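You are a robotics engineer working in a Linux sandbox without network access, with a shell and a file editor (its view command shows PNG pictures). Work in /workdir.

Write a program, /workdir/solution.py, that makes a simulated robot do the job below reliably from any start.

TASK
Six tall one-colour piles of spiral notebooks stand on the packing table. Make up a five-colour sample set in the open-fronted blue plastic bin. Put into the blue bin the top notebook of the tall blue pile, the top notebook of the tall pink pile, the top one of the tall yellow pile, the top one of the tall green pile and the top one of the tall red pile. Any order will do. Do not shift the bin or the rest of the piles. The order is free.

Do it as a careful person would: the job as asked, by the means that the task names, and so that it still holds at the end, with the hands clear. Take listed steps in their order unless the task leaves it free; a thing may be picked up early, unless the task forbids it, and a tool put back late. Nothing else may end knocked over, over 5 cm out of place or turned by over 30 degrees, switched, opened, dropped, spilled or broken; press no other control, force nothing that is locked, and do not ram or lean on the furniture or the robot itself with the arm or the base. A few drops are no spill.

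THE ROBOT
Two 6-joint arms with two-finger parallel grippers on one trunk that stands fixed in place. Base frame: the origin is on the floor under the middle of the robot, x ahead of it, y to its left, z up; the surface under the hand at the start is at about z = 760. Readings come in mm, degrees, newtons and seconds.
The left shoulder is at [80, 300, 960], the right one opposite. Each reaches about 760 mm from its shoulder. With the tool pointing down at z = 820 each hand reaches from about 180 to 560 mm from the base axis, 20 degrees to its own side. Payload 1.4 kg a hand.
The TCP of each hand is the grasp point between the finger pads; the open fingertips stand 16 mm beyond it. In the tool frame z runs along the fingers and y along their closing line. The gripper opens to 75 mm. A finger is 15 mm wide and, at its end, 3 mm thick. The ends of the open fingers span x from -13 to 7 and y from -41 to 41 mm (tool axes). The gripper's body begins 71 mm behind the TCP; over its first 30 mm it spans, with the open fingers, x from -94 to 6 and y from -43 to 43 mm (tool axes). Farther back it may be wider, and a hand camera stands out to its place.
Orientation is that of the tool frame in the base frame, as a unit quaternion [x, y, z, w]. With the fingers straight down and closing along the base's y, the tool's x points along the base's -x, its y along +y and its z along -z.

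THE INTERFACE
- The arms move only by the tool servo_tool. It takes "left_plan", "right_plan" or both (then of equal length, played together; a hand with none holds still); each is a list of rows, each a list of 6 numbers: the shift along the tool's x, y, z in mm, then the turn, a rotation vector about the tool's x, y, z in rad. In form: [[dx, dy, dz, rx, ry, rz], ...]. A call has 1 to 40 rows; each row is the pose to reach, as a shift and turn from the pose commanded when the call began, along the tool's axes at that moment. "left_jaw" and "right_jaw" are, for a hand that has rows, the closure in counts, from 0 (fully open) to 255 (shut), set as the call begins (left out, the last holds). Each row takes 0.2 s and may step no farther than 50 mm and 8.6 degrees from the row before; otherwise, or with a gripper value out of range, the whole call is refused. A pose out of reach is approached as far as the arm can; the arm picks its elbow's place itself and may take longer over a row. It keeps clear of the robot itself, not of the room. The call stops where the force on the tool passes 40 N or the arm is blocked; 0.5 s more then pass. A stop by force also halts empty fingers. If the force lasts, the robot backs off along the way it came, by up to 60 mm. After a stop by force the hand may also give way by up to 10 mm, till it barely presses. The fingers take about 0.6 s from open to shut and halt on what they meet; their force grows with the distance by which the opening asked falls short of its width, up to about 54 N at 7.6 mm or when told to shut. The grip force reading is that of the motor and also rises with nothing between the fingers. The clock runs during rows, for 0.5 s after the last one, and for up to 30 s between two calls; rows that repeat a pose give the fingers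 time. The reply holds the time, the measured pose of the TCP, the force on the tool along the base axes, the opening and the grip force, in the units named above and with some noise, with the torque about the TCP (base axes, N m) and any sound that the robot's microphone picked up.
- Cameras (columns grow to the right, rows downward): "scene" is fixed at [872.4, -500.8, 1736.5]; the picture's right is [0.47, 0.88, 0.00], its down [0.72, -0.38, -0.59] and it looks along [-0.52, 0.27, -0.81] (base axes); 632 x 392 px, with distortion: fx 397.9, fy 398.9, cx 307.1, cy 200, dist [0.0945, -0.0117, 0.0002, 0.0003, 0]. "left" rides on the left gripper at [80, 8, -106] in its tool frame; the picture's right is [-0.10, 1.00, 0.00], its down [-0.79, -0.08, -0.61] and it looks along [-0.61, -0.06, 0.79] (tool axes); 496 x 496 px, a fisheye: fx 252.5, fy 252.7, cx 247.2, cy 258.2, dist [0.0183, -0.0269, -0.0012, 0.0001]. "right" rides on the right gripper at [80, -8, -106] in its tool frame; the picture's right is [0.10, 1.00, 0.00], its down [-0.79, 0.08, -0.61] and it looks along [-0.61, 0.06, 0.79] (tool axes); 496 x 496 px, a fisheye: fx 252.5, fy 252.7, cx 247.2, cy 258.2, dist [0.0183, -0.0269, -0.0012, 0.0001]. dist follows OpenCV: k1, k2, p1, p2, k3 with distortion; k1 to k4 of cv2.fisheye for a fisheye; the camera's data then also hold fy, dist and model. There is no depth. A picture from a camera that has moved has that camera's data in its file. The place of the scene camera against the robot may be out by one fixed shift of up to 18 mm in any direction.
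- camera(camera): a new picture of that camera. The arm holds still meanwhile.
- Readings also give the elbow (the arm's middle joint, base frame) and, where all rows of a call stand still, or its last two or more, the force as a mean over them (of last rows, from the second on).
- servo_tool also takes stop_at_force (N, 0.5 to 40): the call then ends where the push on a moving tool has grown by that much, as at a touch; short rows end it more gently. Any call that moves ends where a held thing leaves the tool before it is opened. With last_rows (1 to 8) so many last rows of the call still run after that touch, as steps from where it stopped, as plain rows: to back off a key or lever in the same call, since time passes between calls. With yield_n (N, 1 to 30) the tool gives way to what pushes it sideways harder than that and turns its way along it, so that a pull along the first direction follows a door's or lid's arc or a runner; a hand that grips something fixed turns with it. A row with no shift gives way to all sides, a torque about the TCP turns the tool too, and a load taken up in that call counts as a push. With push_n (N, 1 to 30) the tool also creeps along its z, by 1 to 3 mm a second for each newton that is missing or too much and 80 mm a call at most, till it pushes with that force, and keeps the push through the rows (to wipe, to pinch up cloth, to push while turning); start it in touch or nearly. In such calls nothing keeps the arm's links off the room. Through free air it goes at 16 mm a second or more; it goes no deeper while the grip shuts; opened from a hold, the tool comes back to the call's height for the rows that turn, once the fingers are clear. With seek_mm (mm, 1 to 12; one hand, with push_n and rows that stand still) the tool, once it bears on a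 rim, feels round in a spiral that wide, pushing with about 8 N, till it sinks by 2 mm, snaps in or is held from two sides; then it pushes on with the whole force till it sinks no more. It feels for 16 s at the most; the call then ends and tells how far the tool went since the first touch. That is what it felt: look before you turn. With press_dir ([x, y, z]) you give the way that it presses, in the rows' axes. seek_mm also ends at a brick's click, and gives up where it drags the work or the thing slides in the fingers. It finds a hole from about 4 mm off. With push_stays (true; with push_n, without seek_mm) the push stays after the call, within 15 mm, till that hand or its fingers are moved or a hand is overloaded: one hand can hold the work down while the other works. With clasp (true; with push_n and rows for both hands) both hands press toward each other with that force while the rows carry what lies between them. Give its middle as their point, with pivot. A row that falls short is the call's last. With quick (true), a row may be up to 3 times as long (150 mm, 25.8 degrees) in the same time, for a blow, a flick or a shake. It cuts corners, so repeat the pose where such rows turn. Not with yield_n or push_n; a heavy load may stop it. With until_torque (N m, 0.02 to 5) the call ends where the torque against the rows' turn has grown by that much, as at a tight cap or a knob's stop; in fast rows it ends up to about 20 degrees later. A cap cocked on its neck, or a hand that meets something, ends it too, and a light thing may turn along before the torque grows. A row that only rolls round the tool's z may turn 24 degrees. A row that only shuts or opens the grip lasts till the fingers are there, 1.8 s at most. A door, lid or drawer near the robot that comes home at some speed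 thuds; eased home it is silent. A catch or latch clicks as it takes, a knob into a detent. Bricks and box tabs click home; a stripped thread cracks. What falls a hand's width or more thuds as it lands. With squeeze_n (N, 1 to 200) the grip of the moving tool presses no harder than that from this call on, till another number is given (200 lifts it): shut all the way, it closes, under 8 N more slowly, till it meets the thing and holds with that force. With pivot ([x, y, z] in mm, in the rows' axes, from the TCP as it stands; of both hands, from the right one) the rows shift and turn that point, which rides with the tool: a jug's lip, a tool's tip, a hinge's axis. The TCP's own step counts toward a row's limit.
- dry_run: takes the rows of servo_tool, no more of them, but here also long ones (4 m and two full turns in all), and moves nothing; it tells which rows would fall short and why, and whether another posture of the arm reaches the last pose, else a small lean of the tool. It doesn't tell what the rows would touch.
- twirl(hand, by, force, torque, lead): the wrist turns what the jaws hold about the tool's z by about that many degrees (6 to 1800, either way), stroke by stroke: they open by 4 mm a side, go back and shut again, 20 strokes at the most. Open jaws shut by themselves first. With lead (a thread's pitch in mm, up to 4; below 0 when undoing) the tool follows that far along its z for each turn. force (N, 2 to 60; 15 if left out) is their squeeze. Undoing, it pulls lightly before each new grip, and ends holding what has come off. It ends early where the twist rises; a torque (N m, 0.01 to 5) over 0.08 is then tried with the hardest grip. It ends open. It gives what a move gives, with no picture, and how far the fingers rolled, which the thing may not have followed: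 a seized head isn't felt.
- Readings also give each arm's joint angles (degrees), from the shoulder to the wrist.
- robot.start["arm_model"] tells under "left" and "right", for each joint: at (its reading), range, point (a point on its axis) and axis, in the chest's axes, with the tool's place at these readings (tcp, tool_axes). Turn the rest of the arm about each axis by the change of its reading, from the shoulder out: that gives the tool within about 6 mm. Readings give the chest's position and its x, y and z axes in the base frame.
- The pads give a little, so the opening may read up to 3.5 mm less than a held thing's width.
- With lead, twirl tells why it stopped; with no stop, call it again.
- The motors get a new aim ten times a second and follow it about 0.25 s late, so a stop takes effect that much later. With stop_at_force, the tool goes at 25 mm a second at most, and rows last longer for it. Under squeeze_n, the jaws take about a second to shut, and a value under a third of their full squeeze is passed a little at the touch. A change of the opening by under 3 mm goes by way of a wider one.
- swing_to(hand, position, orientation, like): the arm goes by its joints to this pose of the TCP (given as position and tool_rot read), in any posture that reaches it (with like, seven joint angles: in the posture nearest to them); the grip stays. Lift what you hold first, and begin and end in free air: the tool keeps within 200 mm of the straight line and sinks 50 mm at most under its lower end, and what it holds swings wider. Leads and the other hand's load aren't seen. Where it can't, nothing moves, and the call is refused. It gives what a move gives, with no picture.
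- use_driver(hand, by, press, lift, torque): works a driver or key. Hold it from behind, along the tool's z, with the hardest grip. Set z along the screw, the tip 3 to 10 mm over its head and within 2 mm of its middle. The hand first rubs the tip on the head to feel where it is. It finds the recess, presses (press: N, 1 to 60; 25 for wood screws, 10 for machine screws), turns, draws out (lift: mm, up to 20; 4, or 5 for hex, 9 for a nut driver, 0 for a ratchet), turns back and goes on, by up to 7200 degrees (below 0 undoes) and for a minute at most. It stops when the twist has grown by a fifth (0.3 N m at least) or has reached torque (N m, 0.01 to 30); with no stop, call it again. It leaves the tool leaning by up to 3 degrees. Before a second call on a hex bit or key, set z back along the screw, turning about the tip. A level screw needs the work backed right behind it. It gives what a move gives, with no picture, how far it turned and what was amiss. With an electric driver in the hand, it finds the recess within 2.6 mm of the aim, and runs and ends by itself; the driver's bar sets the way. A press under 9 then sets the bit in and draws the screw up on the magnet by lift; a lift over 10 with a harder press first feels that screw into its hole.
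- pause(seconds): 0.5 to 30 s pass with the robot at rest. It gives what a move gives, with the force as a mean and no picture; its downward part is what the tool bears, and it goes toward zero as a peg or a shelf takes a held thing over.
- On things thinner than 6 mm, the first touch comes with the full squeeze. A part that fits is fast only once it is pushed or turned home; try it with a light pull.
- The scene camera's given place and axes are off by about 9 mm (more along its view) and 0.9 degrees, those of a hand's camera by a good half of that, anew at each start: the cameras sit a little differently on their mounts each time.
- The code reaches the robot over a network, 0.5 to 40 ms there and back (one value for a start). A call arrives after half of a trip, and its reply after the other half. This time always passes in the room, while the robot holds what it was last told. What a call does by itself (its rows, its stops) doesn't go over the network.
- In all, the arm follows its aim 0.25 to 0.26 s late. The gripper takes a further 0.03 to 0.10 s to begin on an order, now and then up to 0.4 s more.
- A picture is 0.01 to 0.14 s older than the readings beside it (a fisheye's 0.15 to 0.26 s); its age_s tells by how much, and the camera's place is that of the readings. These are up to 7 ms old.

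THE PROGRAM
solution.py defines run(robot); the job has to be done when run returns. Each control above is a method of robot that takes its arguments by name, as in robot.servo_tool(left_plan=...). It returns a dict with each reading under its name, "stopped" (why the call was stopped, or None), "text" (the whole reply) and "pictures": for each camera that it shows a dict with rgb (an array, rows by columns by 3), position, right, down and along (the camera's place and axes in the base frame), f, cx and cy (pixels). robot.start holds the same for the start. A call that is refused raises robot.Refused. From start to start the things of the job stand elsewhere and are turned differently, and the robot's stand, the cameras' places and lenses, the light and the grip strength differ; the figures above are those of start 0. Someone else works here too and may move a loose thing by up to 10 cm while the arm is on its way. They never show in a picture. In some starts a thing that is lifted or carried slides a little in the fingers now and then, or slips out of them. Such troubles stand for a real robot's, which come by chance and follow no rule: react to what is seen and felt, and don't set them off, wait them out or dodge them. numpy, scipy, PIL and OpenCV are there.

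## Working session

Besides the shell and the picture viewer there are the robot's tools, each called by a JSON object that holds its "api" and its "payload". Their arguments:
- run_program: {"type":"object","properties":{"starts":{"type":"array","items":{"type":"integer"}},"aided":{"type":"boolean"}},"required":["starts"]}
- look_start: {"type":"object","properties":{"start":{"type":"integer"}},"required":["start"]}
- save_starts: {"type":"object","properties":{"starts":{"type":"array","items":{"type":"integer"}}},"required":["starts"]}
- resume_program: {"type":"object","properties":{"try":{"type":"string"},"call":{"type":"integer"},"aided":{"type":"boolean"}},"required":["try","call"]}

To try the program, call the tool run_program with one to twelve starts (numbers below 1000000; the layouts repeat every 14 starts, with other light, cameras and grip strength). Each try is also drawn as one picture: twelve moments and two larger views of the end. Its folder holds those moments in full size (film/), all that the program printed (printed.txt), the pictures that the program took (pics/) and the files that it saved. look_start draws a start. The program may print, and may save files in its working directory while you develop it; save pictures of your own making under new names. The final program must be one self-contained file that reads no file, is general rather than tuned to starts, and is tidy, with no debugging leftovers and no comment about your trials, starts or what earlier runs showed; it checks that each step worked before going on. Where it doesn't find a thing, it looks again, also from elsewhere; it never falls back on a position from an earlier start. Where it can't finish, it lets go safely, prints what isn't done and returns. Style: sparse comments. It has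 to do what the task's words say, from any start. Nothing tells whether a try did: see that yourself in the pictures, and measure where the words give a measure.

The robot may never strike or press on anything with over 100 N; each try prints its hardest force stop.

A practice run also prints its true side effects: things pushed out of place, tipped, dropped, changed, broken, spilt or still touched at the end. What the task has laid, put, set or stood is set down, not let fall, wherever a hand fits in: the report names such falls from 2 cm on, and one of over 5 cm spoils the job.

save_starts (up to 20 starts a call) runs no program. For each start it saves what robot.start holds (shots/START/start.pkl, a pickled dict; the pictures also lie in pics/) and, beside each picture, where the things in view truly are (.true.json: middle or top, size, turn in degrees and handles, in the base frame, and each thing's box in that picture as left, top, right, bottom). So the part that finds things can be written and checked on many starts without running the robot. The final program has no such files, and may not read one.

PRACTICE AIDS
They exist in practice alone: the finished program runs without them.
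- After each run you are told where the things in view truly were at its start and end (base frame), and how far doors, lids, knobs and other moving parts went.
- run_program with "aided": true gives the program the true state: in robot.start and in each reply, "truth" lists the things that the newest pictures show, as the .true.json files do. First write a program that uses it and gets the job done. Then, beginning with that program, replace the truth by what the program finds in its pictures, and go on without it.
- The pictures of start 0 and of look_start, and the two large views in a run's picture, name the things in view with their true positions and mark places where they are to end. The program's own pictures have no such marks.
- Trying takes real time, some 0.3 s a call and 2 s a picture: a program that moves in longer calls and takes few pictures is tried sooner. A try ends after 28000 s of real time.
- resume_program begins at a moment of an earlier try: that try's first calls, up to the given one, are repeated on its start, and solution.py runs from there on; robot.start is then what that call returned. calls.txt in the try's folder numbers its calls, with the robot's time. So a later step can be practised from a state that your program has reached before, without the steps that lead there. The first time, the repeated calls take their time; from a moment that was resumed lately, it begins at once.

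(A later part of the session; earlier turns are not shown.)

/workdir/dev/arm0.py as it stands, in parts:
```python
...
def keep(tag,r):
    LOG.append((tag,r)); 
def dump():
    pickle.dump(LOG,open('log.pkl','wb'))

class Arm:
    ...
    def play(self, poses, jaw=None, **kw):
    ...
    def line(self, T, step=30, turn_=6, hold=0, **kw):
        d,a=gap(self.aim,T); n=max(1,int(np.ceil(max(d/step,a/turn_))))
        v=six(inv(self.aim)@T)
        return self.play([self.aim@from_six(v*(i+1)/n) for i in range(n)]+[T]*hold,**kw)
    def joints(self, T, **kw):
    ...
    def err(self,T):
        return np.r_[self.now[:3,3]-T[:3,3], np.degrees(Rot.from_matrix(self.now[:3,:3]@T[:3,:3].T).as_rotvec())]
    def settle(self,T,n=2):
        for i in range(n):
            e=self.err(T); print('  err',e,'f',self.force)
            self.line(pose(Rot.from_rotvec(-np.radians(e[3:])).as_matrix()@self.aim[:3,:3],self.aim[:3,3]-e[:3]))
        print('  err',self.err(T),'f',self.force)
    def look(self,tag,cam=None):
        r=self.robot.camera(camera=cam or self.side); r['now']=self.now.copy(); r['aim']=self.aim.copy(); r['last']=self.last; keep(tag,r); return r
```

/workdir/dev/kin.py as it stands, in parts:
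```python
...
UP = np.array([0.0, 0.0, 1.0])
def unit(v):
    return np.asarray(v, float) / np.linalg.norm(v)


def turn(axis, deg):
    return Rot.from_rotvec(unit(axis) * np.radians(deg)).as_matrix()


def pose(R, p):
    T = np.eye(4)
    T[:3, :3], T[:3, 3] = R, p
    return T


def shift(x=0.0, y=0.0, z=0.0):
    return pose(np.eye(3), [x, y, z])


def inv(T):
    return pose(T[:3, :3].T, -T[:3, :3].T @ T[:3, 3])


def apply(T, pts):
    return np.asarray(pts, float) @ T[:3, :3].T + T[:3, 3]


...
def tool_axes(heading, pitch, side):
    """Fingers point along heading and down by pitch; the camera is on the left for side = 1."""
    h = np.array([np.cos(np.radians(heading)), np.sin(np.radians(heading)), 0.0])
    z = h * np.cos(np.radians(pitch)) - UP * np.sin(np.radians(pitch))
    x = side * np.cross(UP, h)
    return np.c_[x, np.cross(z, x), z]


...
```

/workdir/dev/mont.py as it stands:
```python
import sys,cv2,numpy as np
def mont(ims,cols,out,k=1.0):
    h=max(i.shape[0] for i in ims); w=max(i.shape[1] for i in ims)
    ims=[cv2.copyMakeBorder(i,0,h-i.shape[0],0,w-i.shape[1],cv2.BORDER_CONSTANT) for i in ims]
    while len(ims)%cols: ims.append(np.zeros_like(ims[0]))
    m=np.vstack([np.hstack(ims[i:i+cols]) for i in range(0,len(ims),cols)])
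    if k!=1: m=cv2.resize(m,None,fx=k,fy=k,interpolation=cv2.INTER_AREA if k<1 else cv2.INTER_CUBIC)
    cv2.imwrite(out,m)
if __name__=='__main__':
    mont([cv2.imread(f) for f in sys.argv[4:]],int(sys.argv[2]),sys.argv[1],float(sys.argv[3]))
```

View /workdir/tmp/a.png

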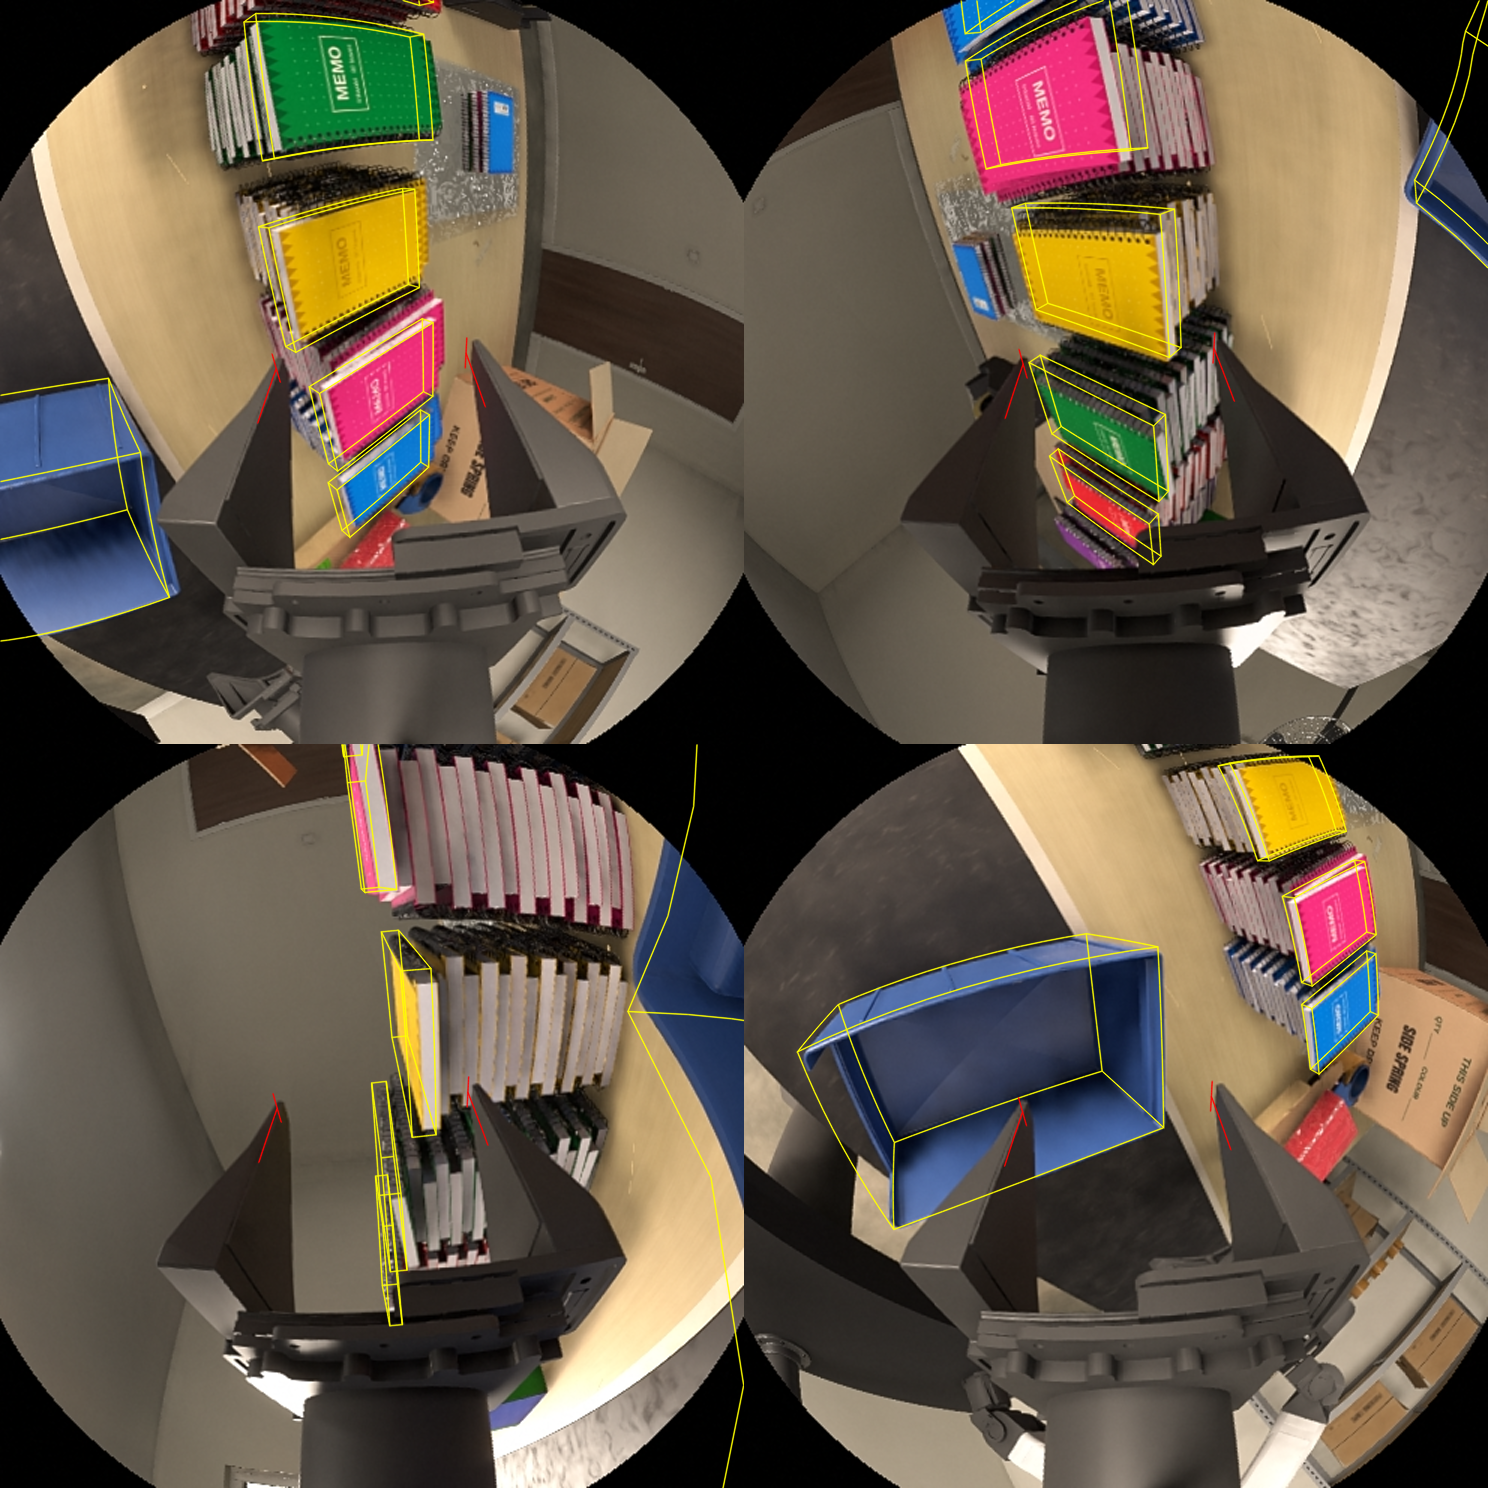

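```bash
cd /workdir/dev && cat > e2.py <<'EOF'
def run(robot):
    th=robot.start['truth']
    nb=[t for t in th if t['name']=='spiral notebook' and t['centre'][0]<725]
    nb.sort(key=lambda t:t['centre'][1])
    b=[t for t in th if t['name']=='parts bin'][0]
    a=Arm(robot,'left'); keep('start',robot.start)
    a.line(shift(0,0,100)@a.aim)
    f=unit(np.r_[np.array(b['handles'][0][:2])-b['centre'][:2],0]); h=-f
    hd=np.degrees(np.arctan2(h[1],h[0]))
    cs=1
    def to(T,joint=False,n=1):
        off=a.aim[:3,3]-a.now[:3,3]
        G=pose(T[:3,:3],T[:3,3]+np.clip(off,-5,5)*0)
        (a.joints if joint else a.line)(G)
        if n: a.settle(T,n)
    for i,(k,hf) in enumerate([(2,20),(3,45),(4,None),(1,'steep'),(0,'drop')]):
        t=nb[k]; print('== notebook',k,hf)
        E=np.array(t['centre'])+[-62.5,3+15,-4]
        th_=25; R=tool_axes(0,th_,cs); z=R[:,2]; n=R[:,1]*np.sign(R[2,1])
        T=pose(R,E+z*(15-16)+n*(37.5-3))
        a.joints(pose(tool_axes(0,40,cs),T[:3,3]+[-20,0,100]),jaw=0); a.line(a.aim,hold=1); a.look(f'high{k}')
        to(shift(-35,0,15)@T); a.look(f'pre{k}')
        a.line(shift(35,0,-15)@a.aim,step=10); a.settle(T,1); a.look(f'in{k}')
        ph=np.radians(th_+4)
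        E2=E+np.array([125-125*np.cos(ph),0,125*np.sin(ph)])
        T2=pose(R,E2+z*(15-16)+n*4)
        a.line(shift(*(T2[:3,3]-T[:3,3]))@a.aim,step=8)
        a.play([a.aim]*4,jaw=255); print('gap',a.opening,a.last['left_grip_force']); 
        a.line(shift(-10,0,50)@a.aim,hold=1); print('gap',a.opening); r=a.look(f'held{k}')
        for u in r['truth']:
            if u['name']=='spiral notebook' and u['tilt']>10: print('  held',u, apply(inv(a.now),u['centre']))
        pit=80 if hf=='steep' else 60
        R=tool_axes(hd,pit,cs); z=R[:,2]; n=R[:,1]*np.sign(R[2,1])
        floor=763+9*i
        F=np.r_[b['centre'][:2],floor]+h*85+R[:,0]*35
        G=pose(R,F+UP*(35 if hf=='drop' else 3)+n*4-z*126)
        a.joints(shift(0,0,135)@G); a.settle(shift(0,0,135)@G,1); a.look(f'above{k}')
        a.line(shift(0,0,-120)@a.aim,step=20); a.settle(shift(0,0,15)@G,1); a.line(shift(0,0,-15)@a.aim,step=8); print(a.err(G)); a.look(f'down{k}'); 
        if isinstance(hf,int):
            off=a.aim[:3,3]-a.now[:3,3]
            # half open and sleeve down
            a.play([a.aim@shift(0,0,0)]*2,jaw=200)
            a.line(a.aim@shift(0,0,12),step=6)
            P=[]
            for ph,s in [(52,30),(44,30),(36,30),(28,25),(20,15),(12,5),(5,-8)]:
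                e=F+125*(-h*np.cos(np.radians(ph))+UP*np.sin(np.radians(ph)))
                tip=e+z*s
                if tip[2]<floor+hf: tip=tip-z*(floor+hf-tip[2])/-z[2]
                P.append(pose(R,tip-z*16+n*37.5+off))
            a.play([a.aim]*3,jaw=0); 
            for j,p in enumerate(P):
                a.line(p,step=10)
                if j in(0,2,4,6): 
                    r=a.look(f'lay{k}_{j}')
                    print('  ',j,a.now[:3,3],a.force,[(u['centre'],u['tilt']) for u in r['truth'] if u['name']=='spiral notebook' and u['centre'][0]<600])
            a.line(a.aim@shift(0,0,-120))
        else:
            a.play([a.aim]*5,jaw=0)
            a.line(a.aim@shift(0,0,-80))
        print([ (k_,v) for k_,v in a.last.items() if 'sound' in k_ or 'hear' in k_])
        r=a.look(f'after{k}')
        print('  ',[(u['centre'],u['tilt']) for u in r['truth'] if u['name'] in('spiral notebook','parts bin') and u['centre'][0]<600])
        a.line(shift(0,0,60)@a.aim)
    dump()
EOF
cat kin.py arm0.py e2.py > ../solution.py
```

```text
(no output)
```

{"api": "run_program", "payload": {"starts": [3], "aided": true}}

```text
start 3: the program crashed; ended at 89 s after 99 calls; force stops 0; side effects: none; picture: runs/004_start3/film.png
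truly, at the start (base frame, mm): spiral notebook middle [715.0, -75.0, 906.0], turned 90.0 degrees; parts bin middle [399.0, 61.0, 822.0], turned -113.0 degrees; spiral notebook middle [720.0, 28.0, 906.0], turned 90.0 degrees; spiral notebook middle [715.0, 142.0, 896.0], turned 90.0 degrees; spiral notebook middle [719.0, 372.0, 924.0], turned 90.0 degrees; spiral notebook middle [714.0, 262.0, 916.0], turned 90.0 degrees; far ear of the mailer box flap middle [572.0, -299.0, 826.0], turned to 0.0 degrees (shut 95.0, open 0.0); mailer box flap middle [681.0, -295.0, 826.0], turned to 0.1 degrees (shut 100.0, open 0.0); wrapped exercise book pack middle [696.0, -382.0, 854.0], turned -68.0 degrees; exercise book middle [688.0, -407.0, 832.0], turned -70.0 degrees; notebook cover middle [714.0, 267.0, 919.0], turned to -0.0 degrees (shut 0.0, open 185.0); notebook cover middle [719.0, 376.0, 928.0], turned to -0.0 degrees (shut 0.0, open 185.0); spiral notebook middle [732.0, 278.0, 896.0], turned -90.0 degrees; notebook cover middle [732.0, 273.0, 900.0], turned to -0.0 degrees (shut 0.0, open 185.0); stiff spiral notebook middle [733.0, 277.0, 878.0], turned -88.0 degrees; mailer box lid middle [696.0, -451.0, 826.0], turned to -0.0 degrees (shut 0.0, open 170.0)
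truly, at the end (base frame, mm): spiral notebook middle [715.0, -75.0, 906.0], turned 90.0 degrees; parts bin middle [401.0, 61.0, 822.0], turned -113.0 degrees; spiral notebook middle [720.0, 28.0, 906.0], turned 90.0 degrees; spiral notebook middle [449.0, 64.0, 789.0], turned 64.0 degrees; spiral notebook middle [448.0, 54.0, 780.0], turned 63.0 degrees; far ear of the mailer box flap middle [572.0, -299.0, 826.0], turned to 0.0 degrees (shut 95.0, open 0.0); notebook cover middle [451.0, 69.0, 792.0], turned to -0.0 degrees (shut 0.0, open 185.0); notebook cover middle [450.0, 58.0, 784.0], turned to -0.0 degrees (shut 0.0, open 185.0); mailer box flap middle [681.0, -295.0, 826.0], turned to 0.1 degrees (shut 100.0, open 0.0); wrapped exercise book pack middle [696.0, -382.0, 854.0], turned -68.0 degrees; exercise book middle [688.0, -407.0, 832.0], turned -70.0 degrees; mailer box lid middle [696.0, -451.0, 826.0], turned to -0.0 degrees (shut 0.0, open 170.0); notebook cover middle [720.0, 33.0, 910.0], turned to -0.0 degrees (shut 0.0, open 185.0); mailer box middle [696.0, -448.0, 792.0], turned 95.0 degrees; notebook cover middle [734.0, 148.0, 892.0], turned to -0.0 degrees (shut 0.0, open 185.0); spiral notebook middle [734.0, 153.0, 888.0], turned -89.0 degrees
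truly, parts that move: far ear of the mailer box flap turns from 95 (shut) to 0 (open) degrees: 0 at the start, 0 to 0 on the way, 0 at the end; mailer box flap turns from 100 (shut) to 0 (open) degrees: 0.1 at the start, 0.1 to 0.1 on the way, 0.1 at the end; notebook cover turns from 0 (shut) to 185 (open) degrees: -0 at the start, -0 to -0 on the way, -0 at the end; notebook cover turns from 0 (shut) to 185 (open) degrees: -0 at the start, -0 to -0 on the way, -0 at the end; notebook cover turns from 0 (shut) to 185 (open) degrees: -0 at the start, -0 to -0 on the way, -0 at the end; mailer box lid turns from 0 (shut) to 170 (open) degrees: -0 at the start, -0 to -0 on the way, -0 at the end; notebook cover turns from 0 (shut) to 185 (open) degrees: -0 at the start, -0 to -0 on the way, -0 at the end; notebook cover turns from 0 (shut) to 185 (open) degrees: -0 at the start, -0 to -0 on the way, -0 at the end
 0.4]
  err [-0.3 -0.5  0.2  0.1  0.   0.4] f [-6.   0.4  0.5]
gap 8.0 52.2
gap 7.7
  held {'name': 'spiral notebook', 'centre': [717.0, 261.0, 972.0], 'size': [82.0, 125.0, 12.0], 'yaw': 87.0, 'tilt': 26, 'foot_top_z': [938.0, 1006.0]} [-20.8  -0.5  67.7]
  err [ -1.2   1.4 -12.1   0.7   1.3  -0.3] f [-0.9  0.4 -3.5]
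  err [-1.3 -0.6  1.   0.1  0.1 -0.1] f [ 1.6 -0.3 -1.6]
  err [-0.5 -1.8 17.  -0.8 -1.   0.1] f [ 0.1 -0.3  1.1]
  err [-1.  -0.3 -1.8  0.  -0.   0.1] f [-0.3 -1.2  1.6]
[ 3.  -3.7  4.4 -0.9 -1.2  0.1]
   0 [450.7  80.9 867.9] [-4.6  3.7  0.9] [([448.0, 51.0, 769.0], 1), ([458.0, 48.0, 814.0], 35)]
   2 [431.8  89.7 839.1] [ 1.8 -0.6 -0.4] [([448.0, 51.0, 769.0], 1), ([451.0, 53.0, 796.0], 16)]
   4 [402.9 101.4 836.9] [ 3.8 -2.3 -1. ] [([448.0, 51.0, 769.0], 1), ([448.0, 54.0, 780.0], 4)]
   6 [379.4 110.3 837.1] [ 3.9 -2.  -2.4] [([448.0, 51.0, 769.0], 1), ([448.0, 54.0, 780.0], 4)]
[]
   [([401.0, 61.0, 822.0], 0), ([448.0, 51.0, 769.0], 1), ([448.0, 54.0, 780.0], 4)]
== notebook 4 None
  err [ 2.2 -0.7  0.8  0.2  0.2 -0.3] f [ 6.8 -0.1  0.5]
  err [-1.4 -1.  -6.  -0.   0.9 -0.1] f [ 3.7  0.  -1. ]
  err [-3.2  0.9  3.5  0.2 -0.5 -0.1] f [-8.4 -0.5  1.2]
  err [-0.9 -0.3 -1.   0.  -0.1  0.1] f [-7.5 -0.3 -0.6]
gap 8.0 52.4
gap 7.7
  held {'name': 'spiral notebook', 'centre': [722.0, 371.0, 980.0], 'size': [82.0, 125.0, 12.0], 'yaw': 90.0, 'tilt': 26, 'foot_top_z': [947.0, 1014.0]} [-19.1  -0.5  68. ]
  err [-0.8 -0.2 -9.8  0.9  1.4 -0.5] f [-0.5  0.  -3. ]
  err [-1.6  1.7  0.2  0.1  0.3  0.2] f [-1.   1.2 -2.9]
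  err [-1.6 -1.2 11.3 -0.9 -0.8  0.3] f [-1.5  3.   0.5]
  err [-1.   1.  -2.1 -0.   0.   0.2] f [ 1.7 -1.7  1.5]
[ 3.5 -1.7  7.  -1.  -1.5  0.3]
[]
   [([401.0, 61.0, 822.0], 0), ([448.0, 51.0, 769.0], 1), ([449.0, 64.0, 789.0], 6), ([448.0, 54.0, 780.0], 4)]
== notebook 1 steep
Traceback (most recent call last):
  File "solution.py", line 189, in run
    a.joints(pose(tool_axes(0,40,cs),T[:3,3]+[-20,0,100]),jaw=0); a.line(a.aim,hold=1); a.look(f'high{k}')
    ~~~~~~~~^^^^^^^^^^^^^^^^^^^^^^^^^^^^^^^^^^^^^^^^^^^^^^^^^^^^
  File "solution.py", line 155, in joints
    P=[self.kin.forward(a+(b-a)*i/n) for i in range(n+1)]
                           ~^~
TypeError: unsupported operand type(s) for -: 'NoneType' and 'float'
```

```bash
cd /workdir/dev && sed -i "s/\[(2,20),(3,45),(4,None),(1,'steep'),(0,'drop')\]/[(2,None),(3,'steep'),(4,'drop')]/; s/hf=='steep' else 60/hf=='steep' else 60/; s/a.joints(shift(0,0,135)@G); a.settle(shift(0,0,135)@G,1)/a.joints(shift(0,0,125)@G); a.settle(shift(0,0,125)@G,1)/; s/shift(0,0,-120)@a.aim,step=20/shift(0,0,-110)@a.aim,step=20/; s/a.line(shift(0,0,60)@a.aim)/a.line(shift(0,0,20)@a.aim)/; s/print('  err'/pass #/" e2.py && sed -i "s/e=self.err(T); print('  err',e,'f',self.force)/e=self.err(T)/; s/        print('  err',self.err(T),'f',self.force)//" arm0.py && cat kin.py arm0.py e2.py > ../solution.py; cd ../runs/004_start3; python3 - <<'EOF'
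import pickle,os
print(os.listdir('.'), sorted(os.listdir('pics'))[-60::2])
EOF
head -32 printed.txt | grep -v err
```

```text
['film', 'calls.txt', 'solution.py', 'printed.txt', 'pics', 'film.png'] ['000_scene.json', '005_left.json', '008_left.json', '011_left.json', '016_left.json', '020_left.json', '024_left.json', '030_left.json', '033_left.json', '037_left.json', '040_left.json', '042_left.json', '047_left.json', '051_left.json', '054_left.json', '059_left.json', '062_left.json', '067_left.json', '073_left.json', '076_left.json', '079_left.json', '083_left.json', '085_left.json', '090_left.json', '093_left.json', '096_left.json', '101_left.json', '105_left.json', '109_left.json', '113_left.json']
== notebook 2 20
gap 8.0 51.9
gap 7.7
  held {'name': 'spiral notebook', 'centre': [721.0, 144.0, 949.0], 'size': [82.0, 125.0, 12.0], 'yaw': 89.0, 'tilt': 27, 'foot_top_z': [914.0, 984.0]} [-19.5  -1.5  68.9]
[ 0.6 -2.8  3.3 -0.7 -0.6 -0. ]
   0 [452.5  78.4 861.1] [-1.4  1.   0. ] [([458.0, 45.0, 806.0], 38)]
   2 [432.6  88.1 832.2] [ 2.2 -1.2  0.2] [([450.0, 50.0, 788.0], 18)]
   4 [410.8  96.  814.5] [ 3.  -1.4 -1.5] [([447.0, 52.0, 769.0], 1)]
   6 [392.2 104.7 805.5] [ 2.9 -1.7 -1.9] [([447.0, 52.0, 769.0], 1)]
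[]
   [([400.0, 61.0, 822.0], 0), ([447.0, 52.0, 769.0], 1)]
== notebook 3 45
gap 8.0 52.2
gap 7.7
  held {'name': 'spiral notebook', 'centre': [717.0, 261.0, 972.0], 'size': [82.0, 125.0, 12.0], 'yaw': 87.0, 'tilt': 26, 'foot_top_z': [938.0, 1006.0]} [-20.8  -0.5  67.7]
[ 3.  -3.7  4.4 -0.9 -1.2  0.1]
```

{"api": "run_program", "payload": {"starts": [3], "aided": true}}

```text
start 3: the program crashed; ended at 36 s after 38 calls; force stops 0; side effects: green notebook is still touched; green notebook cover is still touched; picture: runs/005_start3/film.png
truly, at the start (base frame, mm): spiral notebook middle [715.0, -75.0, 906.0], turned 90.0 degrees; parts bin middle [399.0, 61.0, 822.0], turned -113.0 degrees; spiral notebook middle [720.0, 28.0, 906.0], turned 90.0 degrees; spiral notebook middle [715.0, 142.0, 896.0], turned 90.0 degrees; spiral notebook middle [719.0, 372.0, 924.0], turned 90.0 degrees; spiral notebook middle [714.0, 262.0, 916.0], turned 90.0 degrees; far ear of the mailer box flap middle [572.0, -299.0, 826.0], turned to 0.0 degrees (shut 95.0, open 0.0); mailer box flap middle [681.0, -295.0, 826.0], turned to 0.1 degrees (shut 100.0, open 0.0); wrapped exercise book pack middle [696.0, -382.0, 854.0], turned -68.0 degrees; exercise book middle [688.0, -407.0, 832.0], turned -70.0 degrees; notebook cover middle [714.0, 267.0, 919.0], turned to -0.0 degrees (shut 0.0, open 185.0); notebook cover middle [719.0, 376.0, 928.0], turned to -0.0 degrees (shut 0.0, open 185.0); spiral notebook middle [732.0, 278.0, 896.0], turned -90.0 degrees; notebook cover middle [732.0, 273.0, 900.0], turned to -0.0 degrees (shut 0.0, open 185.0); stiff spiral notebook middle [733.0, 277.0, 878.0], turned -88.0 degrees; mailer box lid middle [696.0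, -451.0, 826.0], turned to -0.0 degrees (shut 0.0, open 170.0)
truly, at the end (base frame, mm): spiral notebook middle [715.0, -75.0, 906.0], turned 90.0 degrees; parts bin middle [397.0, 62.0, 822.0], turned -113.0 degrees; spiral notebook middle [720.0, 28.0, 906.0], turned 90.0 degrees; spiral notebook middle [442.0, 55.0, 769.0], turned 67.0 degrees; spiral notebook middle [719.0, 372.0, 924.0], turned 90.0 degrees; spiral notebook middle [716.0, 259.0, 971.0], turned 87.0 degrees; notebook cover middle [718.0, 264.0, 975.0], turned to -0.0 degrees (shut 0.0, open 185.0); notebook cover middle [735.0, 268.0, 909.0], turned to -0.0 degrees (shut 0.0, open 185.0); spiral notebook middle [735.0, 263.0, 905.0], turned 91.0 degrees; notebook cover middle [732.0, 274.0, 900.0], turned to -0.0 degrees (shut 0.0, open 185.0); spiral notebook middle [732.0, 279.0, 896.0], turned -90.0 degrees; notebook cover middle [719.0, 376.0, 928.0], turned to -0.0 degrees (shut 0.0, open 185.0); stiff spiral notebook middle [734.0, 262.0, 888.0], turned 91.0 degrees; stiff spiral notebook middle [733.0, 278.0, 878.0], turned -88.0 degrees; spiral notebook middle [743.0, 369.0, 913.0], turned 86.0 degrees; notebook cover middle [744.0, 374.0, 917.0], turned to -0.0 degrees (shut 0.0, open 185.0)
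truly, parts that move: far ear of the mailer box flap turns from 95 (shut) to 0 (open) degrees: 0 at the start, 0 to 0 on the way, 0 at the end; mailer box flap turns from 100 (shut) to 0 (open) degrees: 0.1 at the start, 0.1 to 0.1 on the way, 0.1 at the end; notebook cover turns from 0 (shut) to 185 (open) degrees: -0 at the start, -0 to -0 on the way, -0 at the end; notebook cover turns from 0 (shut) to 185 (open) degrees: -0 at the start, -0 to -0 on the way, -0 at the end; notebook cover turns from 0 (shut) to 185 (open) degrees: -0 at the start, -0 to -0 on the way, -0 at the end; mailer box lid turns from 0 (shut) to 170 (open) degrees: -0 at the start, -0 to -0 on the way, -0 at the end; notebook cover turns from 0 (shut) to 185 (open) degrees: -0 at the start, -0 to -0 on the way, -0 at the end; notebook cover turns from 0 (shut) to 185 (open) degrees: -0 at the start, -0 to -0 on the way, -0 at the end
== notebook 2 None
gap 7.7 51.9
gap 7.7
  held {'name': 'spiral notebook', 'centre': [719.0, 145.0, 950.0], 'size': [82.0, 125.0, 12.0], 'yaw': 89.0, 'tilt': 27, 'foot_top_z': [915.0, 986.0]} [-19.7  -2.1  67.2]
[-0.2 -1.6  2.  -0.5 -0.5 -0.1]
[]
   [([397.0, 62.0, 822.0], 0), ([442.0, 55.0, 769.0], 1)]
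== notebook 3 steep
gap 8.0 52.0
gap 7.7
  held {'name': 'spiral notebook', 'centre': [716.0, 259.0, 971.0], 'size': [82.0, 125.0, 12.0], 'yaw': 87.0, 'tilt': 27, 'foot_top_z': [937.0, 1006.0]} [-22.1  -1.1  66.7]
Traceback (most recent call last):
  File "solution.py", line 205, in run
    a.joints(shift(0,0,125)@G); a.settle(shift(0,0,125)@G,1); a.look(f'above{k}')
    ~~~~~~~~^^^^^^^^^^^^^^^^^^
  File "solution.py", line 155, in joints
    P=[self.kin.forward(a+(b-a)*i/n) for i in range(n+1)]
                           ~^~
TypeError: unsupported operand type(s) for -: 'NoneType' and 'float'
```

```bash
cd /workdir/dev && python3 - <<'EOF'
s=open('e2.py').read()
s=s.replace("pit=80 if hf=='steep' else 60","pit=60")
s=s.replace("h*85+R[:,0]*35","h*(20 if hf=='steep' else 75)+R[:,0]*15")
s=s.replace("        else:\n","""        else:
            if hf=='steep':
                Q=turn(np.cross(UP,h),20); a.line(pose(Q,F-Q@F)@a.aim); r=a.look('x'); print([(u['centre'],u['tilt']) for u in r['truth'] if u['name']=='spiral notebook' and u['centre'][0]<600])
""")
s=s.replace("a.line(a.aim@shift(0,0,-80))","a.line(a.aim@shift(0,0,-40))").replace("[(2,None),(3,'steep'),(4,'drop')]","[(3,'steep'),(4,'drop')]").replace("a.joints(shift(0,0,125)@G); a.settle(shift(0,0,125)@G,1)","H=shift(0,0,-30*(hf=='drop'))@shift(0,0,130)@G; a.joints(H); a.settle(H,1)").replace("a.line(shift(0,0,-110)@a.aim,step=20)","a.line(shift(0,0,-115+30*(hf=='drop'))@a.aim,step=20)")
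s=s.replace("a.line(shift(0,0,20)@a.aim)","a.line(pose(R,G[:3,3]+UP*70))")
open('e2.py','w').write(s)
EOF
cat kin.py arm0.py e2.py > ../solution.py
```

```text
(no output)
```

{"api": "run_program", "payload": {"starts": [3], "aided": true}}

```text
start 3: the program ran to its end; ended at 50 s after 51 calls; force stops 0; side effects: red notebook was dropped, not set down; spiral notebook was let fall 6 cm into its place; picture: runs/006_start3/film.png
truly, at the start (base frame, mm): spiral notebook middle [715.0, -75.0, 906.0], turned 90.0 degrees; parts bin middle [399.0, 61.0, 822.0], turned -113.0 degrees; spiral notebook middle [720.0, 28.0, 906.0], turned 90.0 degrees; spiral notebook middle [715.0, 142.0, 896.0], turned 90.0 degrees; spiral notebook middle [719.0, 372.0, 924.0], turned 90.0 degrees; spiral notebook middle [714.0, 262.0, 916.0], turned 90.0 degrees; far ear of the mailer box flap middle [572.0, -299.0, 826.0], turned to 0.0 degrees (shut 95.0, open 0.0); mailer box flap middle [681.0, -295.0, 826.0], turned to 0.1 degrees (shut 100.0, open 0.0); wrapped exercise book pack middle [696.0, -382.0, 854.0], turned -68.0 degrees; exercise book middle [688.0, -407.0, 832.0], turned -70.0 degrees; notebook cover middle [714.0, 267.0, 919.0], turned to -0.0 degrees (shut 0.0, open 185.0); notebook cover middle [719.0, 376.0, 928.0], turned to -0.0 degrees (shut 0.0, open 185.0); spiral notebook middle [732.0, 278.0, 896.0], turned -90.0 degrees; notebook cover middle [732.0, 273.0, 900.0], turned to -0.0 degrees (shut 0.0, open 185.0); stiff spiral notebook middle [733.0, 277.0, 878.0], turned -88.0 degrees; mailer box lid middle [696.0, -451.0, 826.0], turned to -0.0 degrees (shut 0.0, open 170.0)
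truly, at the end (base frame, mm): spiral notebook middle [715.0, -75.0, 906.0], turned 90.0 degrees; parts bin middle [399.0, 61.0, 822.0], turned -113.0 degrees; spiral notebook middle [720.0, 28.0, 906.0], turned 90.0 degrees; spiral notebook middle [715.0, 142.0, 896.0], turned 90.0 degrees; spiral notebook middle [425.0, 65.0, 778.0], turned 57.0 degrees; spiral notebook middle [383.0, 60.0, 769.0], turned 65.0 degrees; far ear of the mailer box flap middle [572.0, -299.0, 826.0], turned to 0.0 degrees (shut 95.0, open 0.0); notebook cover middle [428.0, 69.0, 782.0], turned to -0.0 degrees (shut 0.0, open 185.0); notebook cover middle [385.0, 65.0, 773.0], turned to -0.0 degrees (shut 0.0, open 185.0); mailer box flap middle [681.0, -295.0, 826.0], turned to 0.1 degrees (shut 100.0, open 0.0); wrapped exercise book pack middle [696.0, -382.0, 854.0], turned -68.0 degrees; exercise book middle [688.0, -407.0, 832.0], turned -70.0 degrees; notebook cover middle [720.0, 33.0, 910.0], turned to -0.0 degrees (shut 0.0, open 185.0); notebook cover middle [715.0, 146.0, 900.0], turned to -0.0 degrees (shut 0.0, open 185.0); mailer box lid middle [696.0, -451.0, 826.0], turned to -0.0 degrees (shut 0.0, open 170.0); notebook cover middle [715.0, -70.0, 910.0], turned to -0.0 degrees (shut 0.0, open 185.0)
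truly, parts that move: far ear of the mailer box flap turns from 95 (shut) to 0 (open) degrees: 0 at the start, 0 to 0 on the way, 0 at the end; mailer box flap turns from 100 (shut) to 0 (open) degrees: 0.1 at the start, 0.1 to 0.1 on the way, 0.1 at the end; notebook cover turns from 0 (shut) to 185 (open) degrees: -0 at the start, -0 to -0 on the way, -0 at the end; notebook cover turns from 0 (shut) to 185 (open) degrees: -0 at the start, -0 to -0 on the way, -0 at the end; notebook cover turns from 0 (shut) to 185 (open) degrees: -0 at the start, -0 to -0 on the way, -0 at the end; mailer box lid turns from 0 (shut) to 170 (open) degrees: -0 at the start, -0 to -0 on the way, -0 at the end; notebook cover turns from 0 (shut) to 185 (open) degrees: -0 at the start, -0 to -0 on the way, -0 at the end; notebook cover turns from 0 (shut) to 185 (open) degrees: -0 at the start, -0 to -0 on the way, -0 at the end
== notebook 3 steep
gap 8.0 51.6
gap 7.7
  held {'name': 'spiral notebook', 'centre': [718.0, 260.0, 972.0], 'size': [82.0, 125.0, 12.0], 'yaw': 87.0, 'tilt': 27, 'foot_top_z': [938.0, 1006.0]} [-21.7  -1.1  66.8]
[ 2.2 -2.2  4.1 -0.6 -1.3  0.2]
[([414.0, 47.0, 827.0], 78)]
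[]
   [([399.0, 61.0, 822.0], 0), ([383.0, 60.0, 769.0], 1)]
== notebook 4 drop
gap 7.7 51.6
gap 7.7
  held {'name': 'spiral notebook', 'centre': [722.0, 370.0, 980.0], 'size': [82.0, 125.0, 12.0], 'yaw': 90.0, 'tilt': 27, 'foot_top_z': [946.0, 1014.0]} [-20.7  -0.4  67.3]
[ 1.3  0.1  1.4 -0.1 -0.1  0.1]
[]
   [([399.0, 61.0, 822.0], 0), ([425.0, 65.0, 778.0], 3), ([383.0, 60.0, 769.0], 1)]
```

```bash
cd /workdir; cd runs/004_start3/pics; python3 ../../../dev/mont.py /workdir/tmp/a.png 3 1 047_left.png 051_left.png 054_left.png 059_left.png 062_left.png 067_left.png 073_left.png 079_left.png 085_left.png
```

```text
(no output)
```

View /workdir/tmp/a.png

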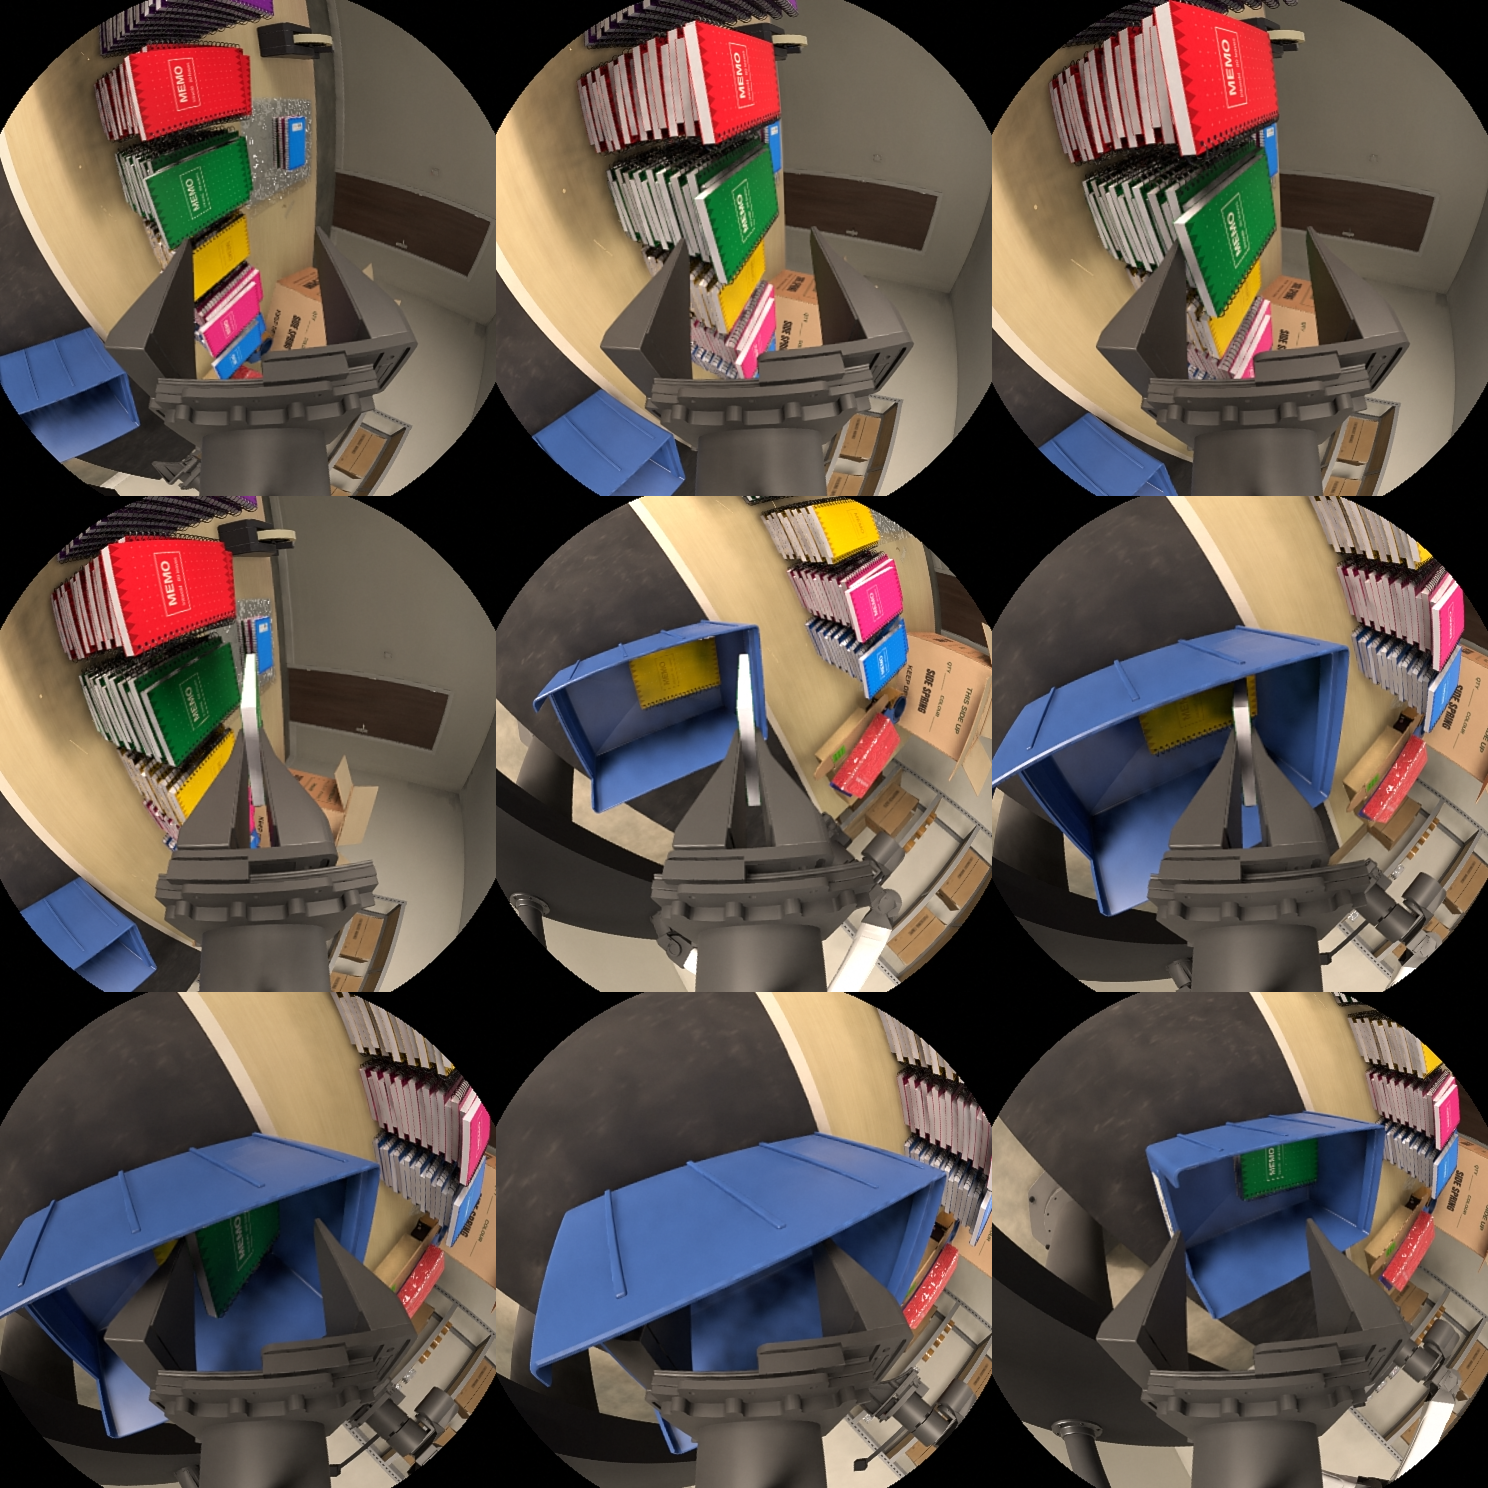

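```bash
cd /workdir/dev && cat > t3.py <<'EOF'
import cv2,numpy as np
from mont import mont
def zoom(f,x0,y0,w,h,k,g=0.6):
    im=cv2.imread(f)[y0:y0+h,x0:x0+w]; im=(255*np.clip(im/160.,0,1)**g).astype(np.uint8)
    im=cv2.resize(im,None,fx=k,fy=k,interpolation=cv2.INTER_CUBIC)
    for x in range((x0+19)//20*20,x0+w,20):
        cv2.line(im,(int((x-x0+.5)*k),0),(int((x-x0+.5)*k),8),(0,0,255)); cv2.putText(im,str(x),(int((x-x0)*k)-12,20),0,0.4,(0,0,255))
    for y in range((y0+19)//20*20,y0+h,20):
        cv2.line(im,(0,int((y-y0+.5)*k)),(8,int((y-y0+.5)*k)),(0,0,255)); cv2.putText(im,str(y),(10,int((y-y0)*k)+6),0,0.4,(0,0,255))
    return im
mont([zoom('../runs/003_start3/pics/006_left.png',90,215,340,190,4),zoom('../runs/004_start3/pics/062_left.png',90,215,340,190,4)],1,'../tmp/a.png')
EOF
python3 t3.py
```

```text
(no output)
```

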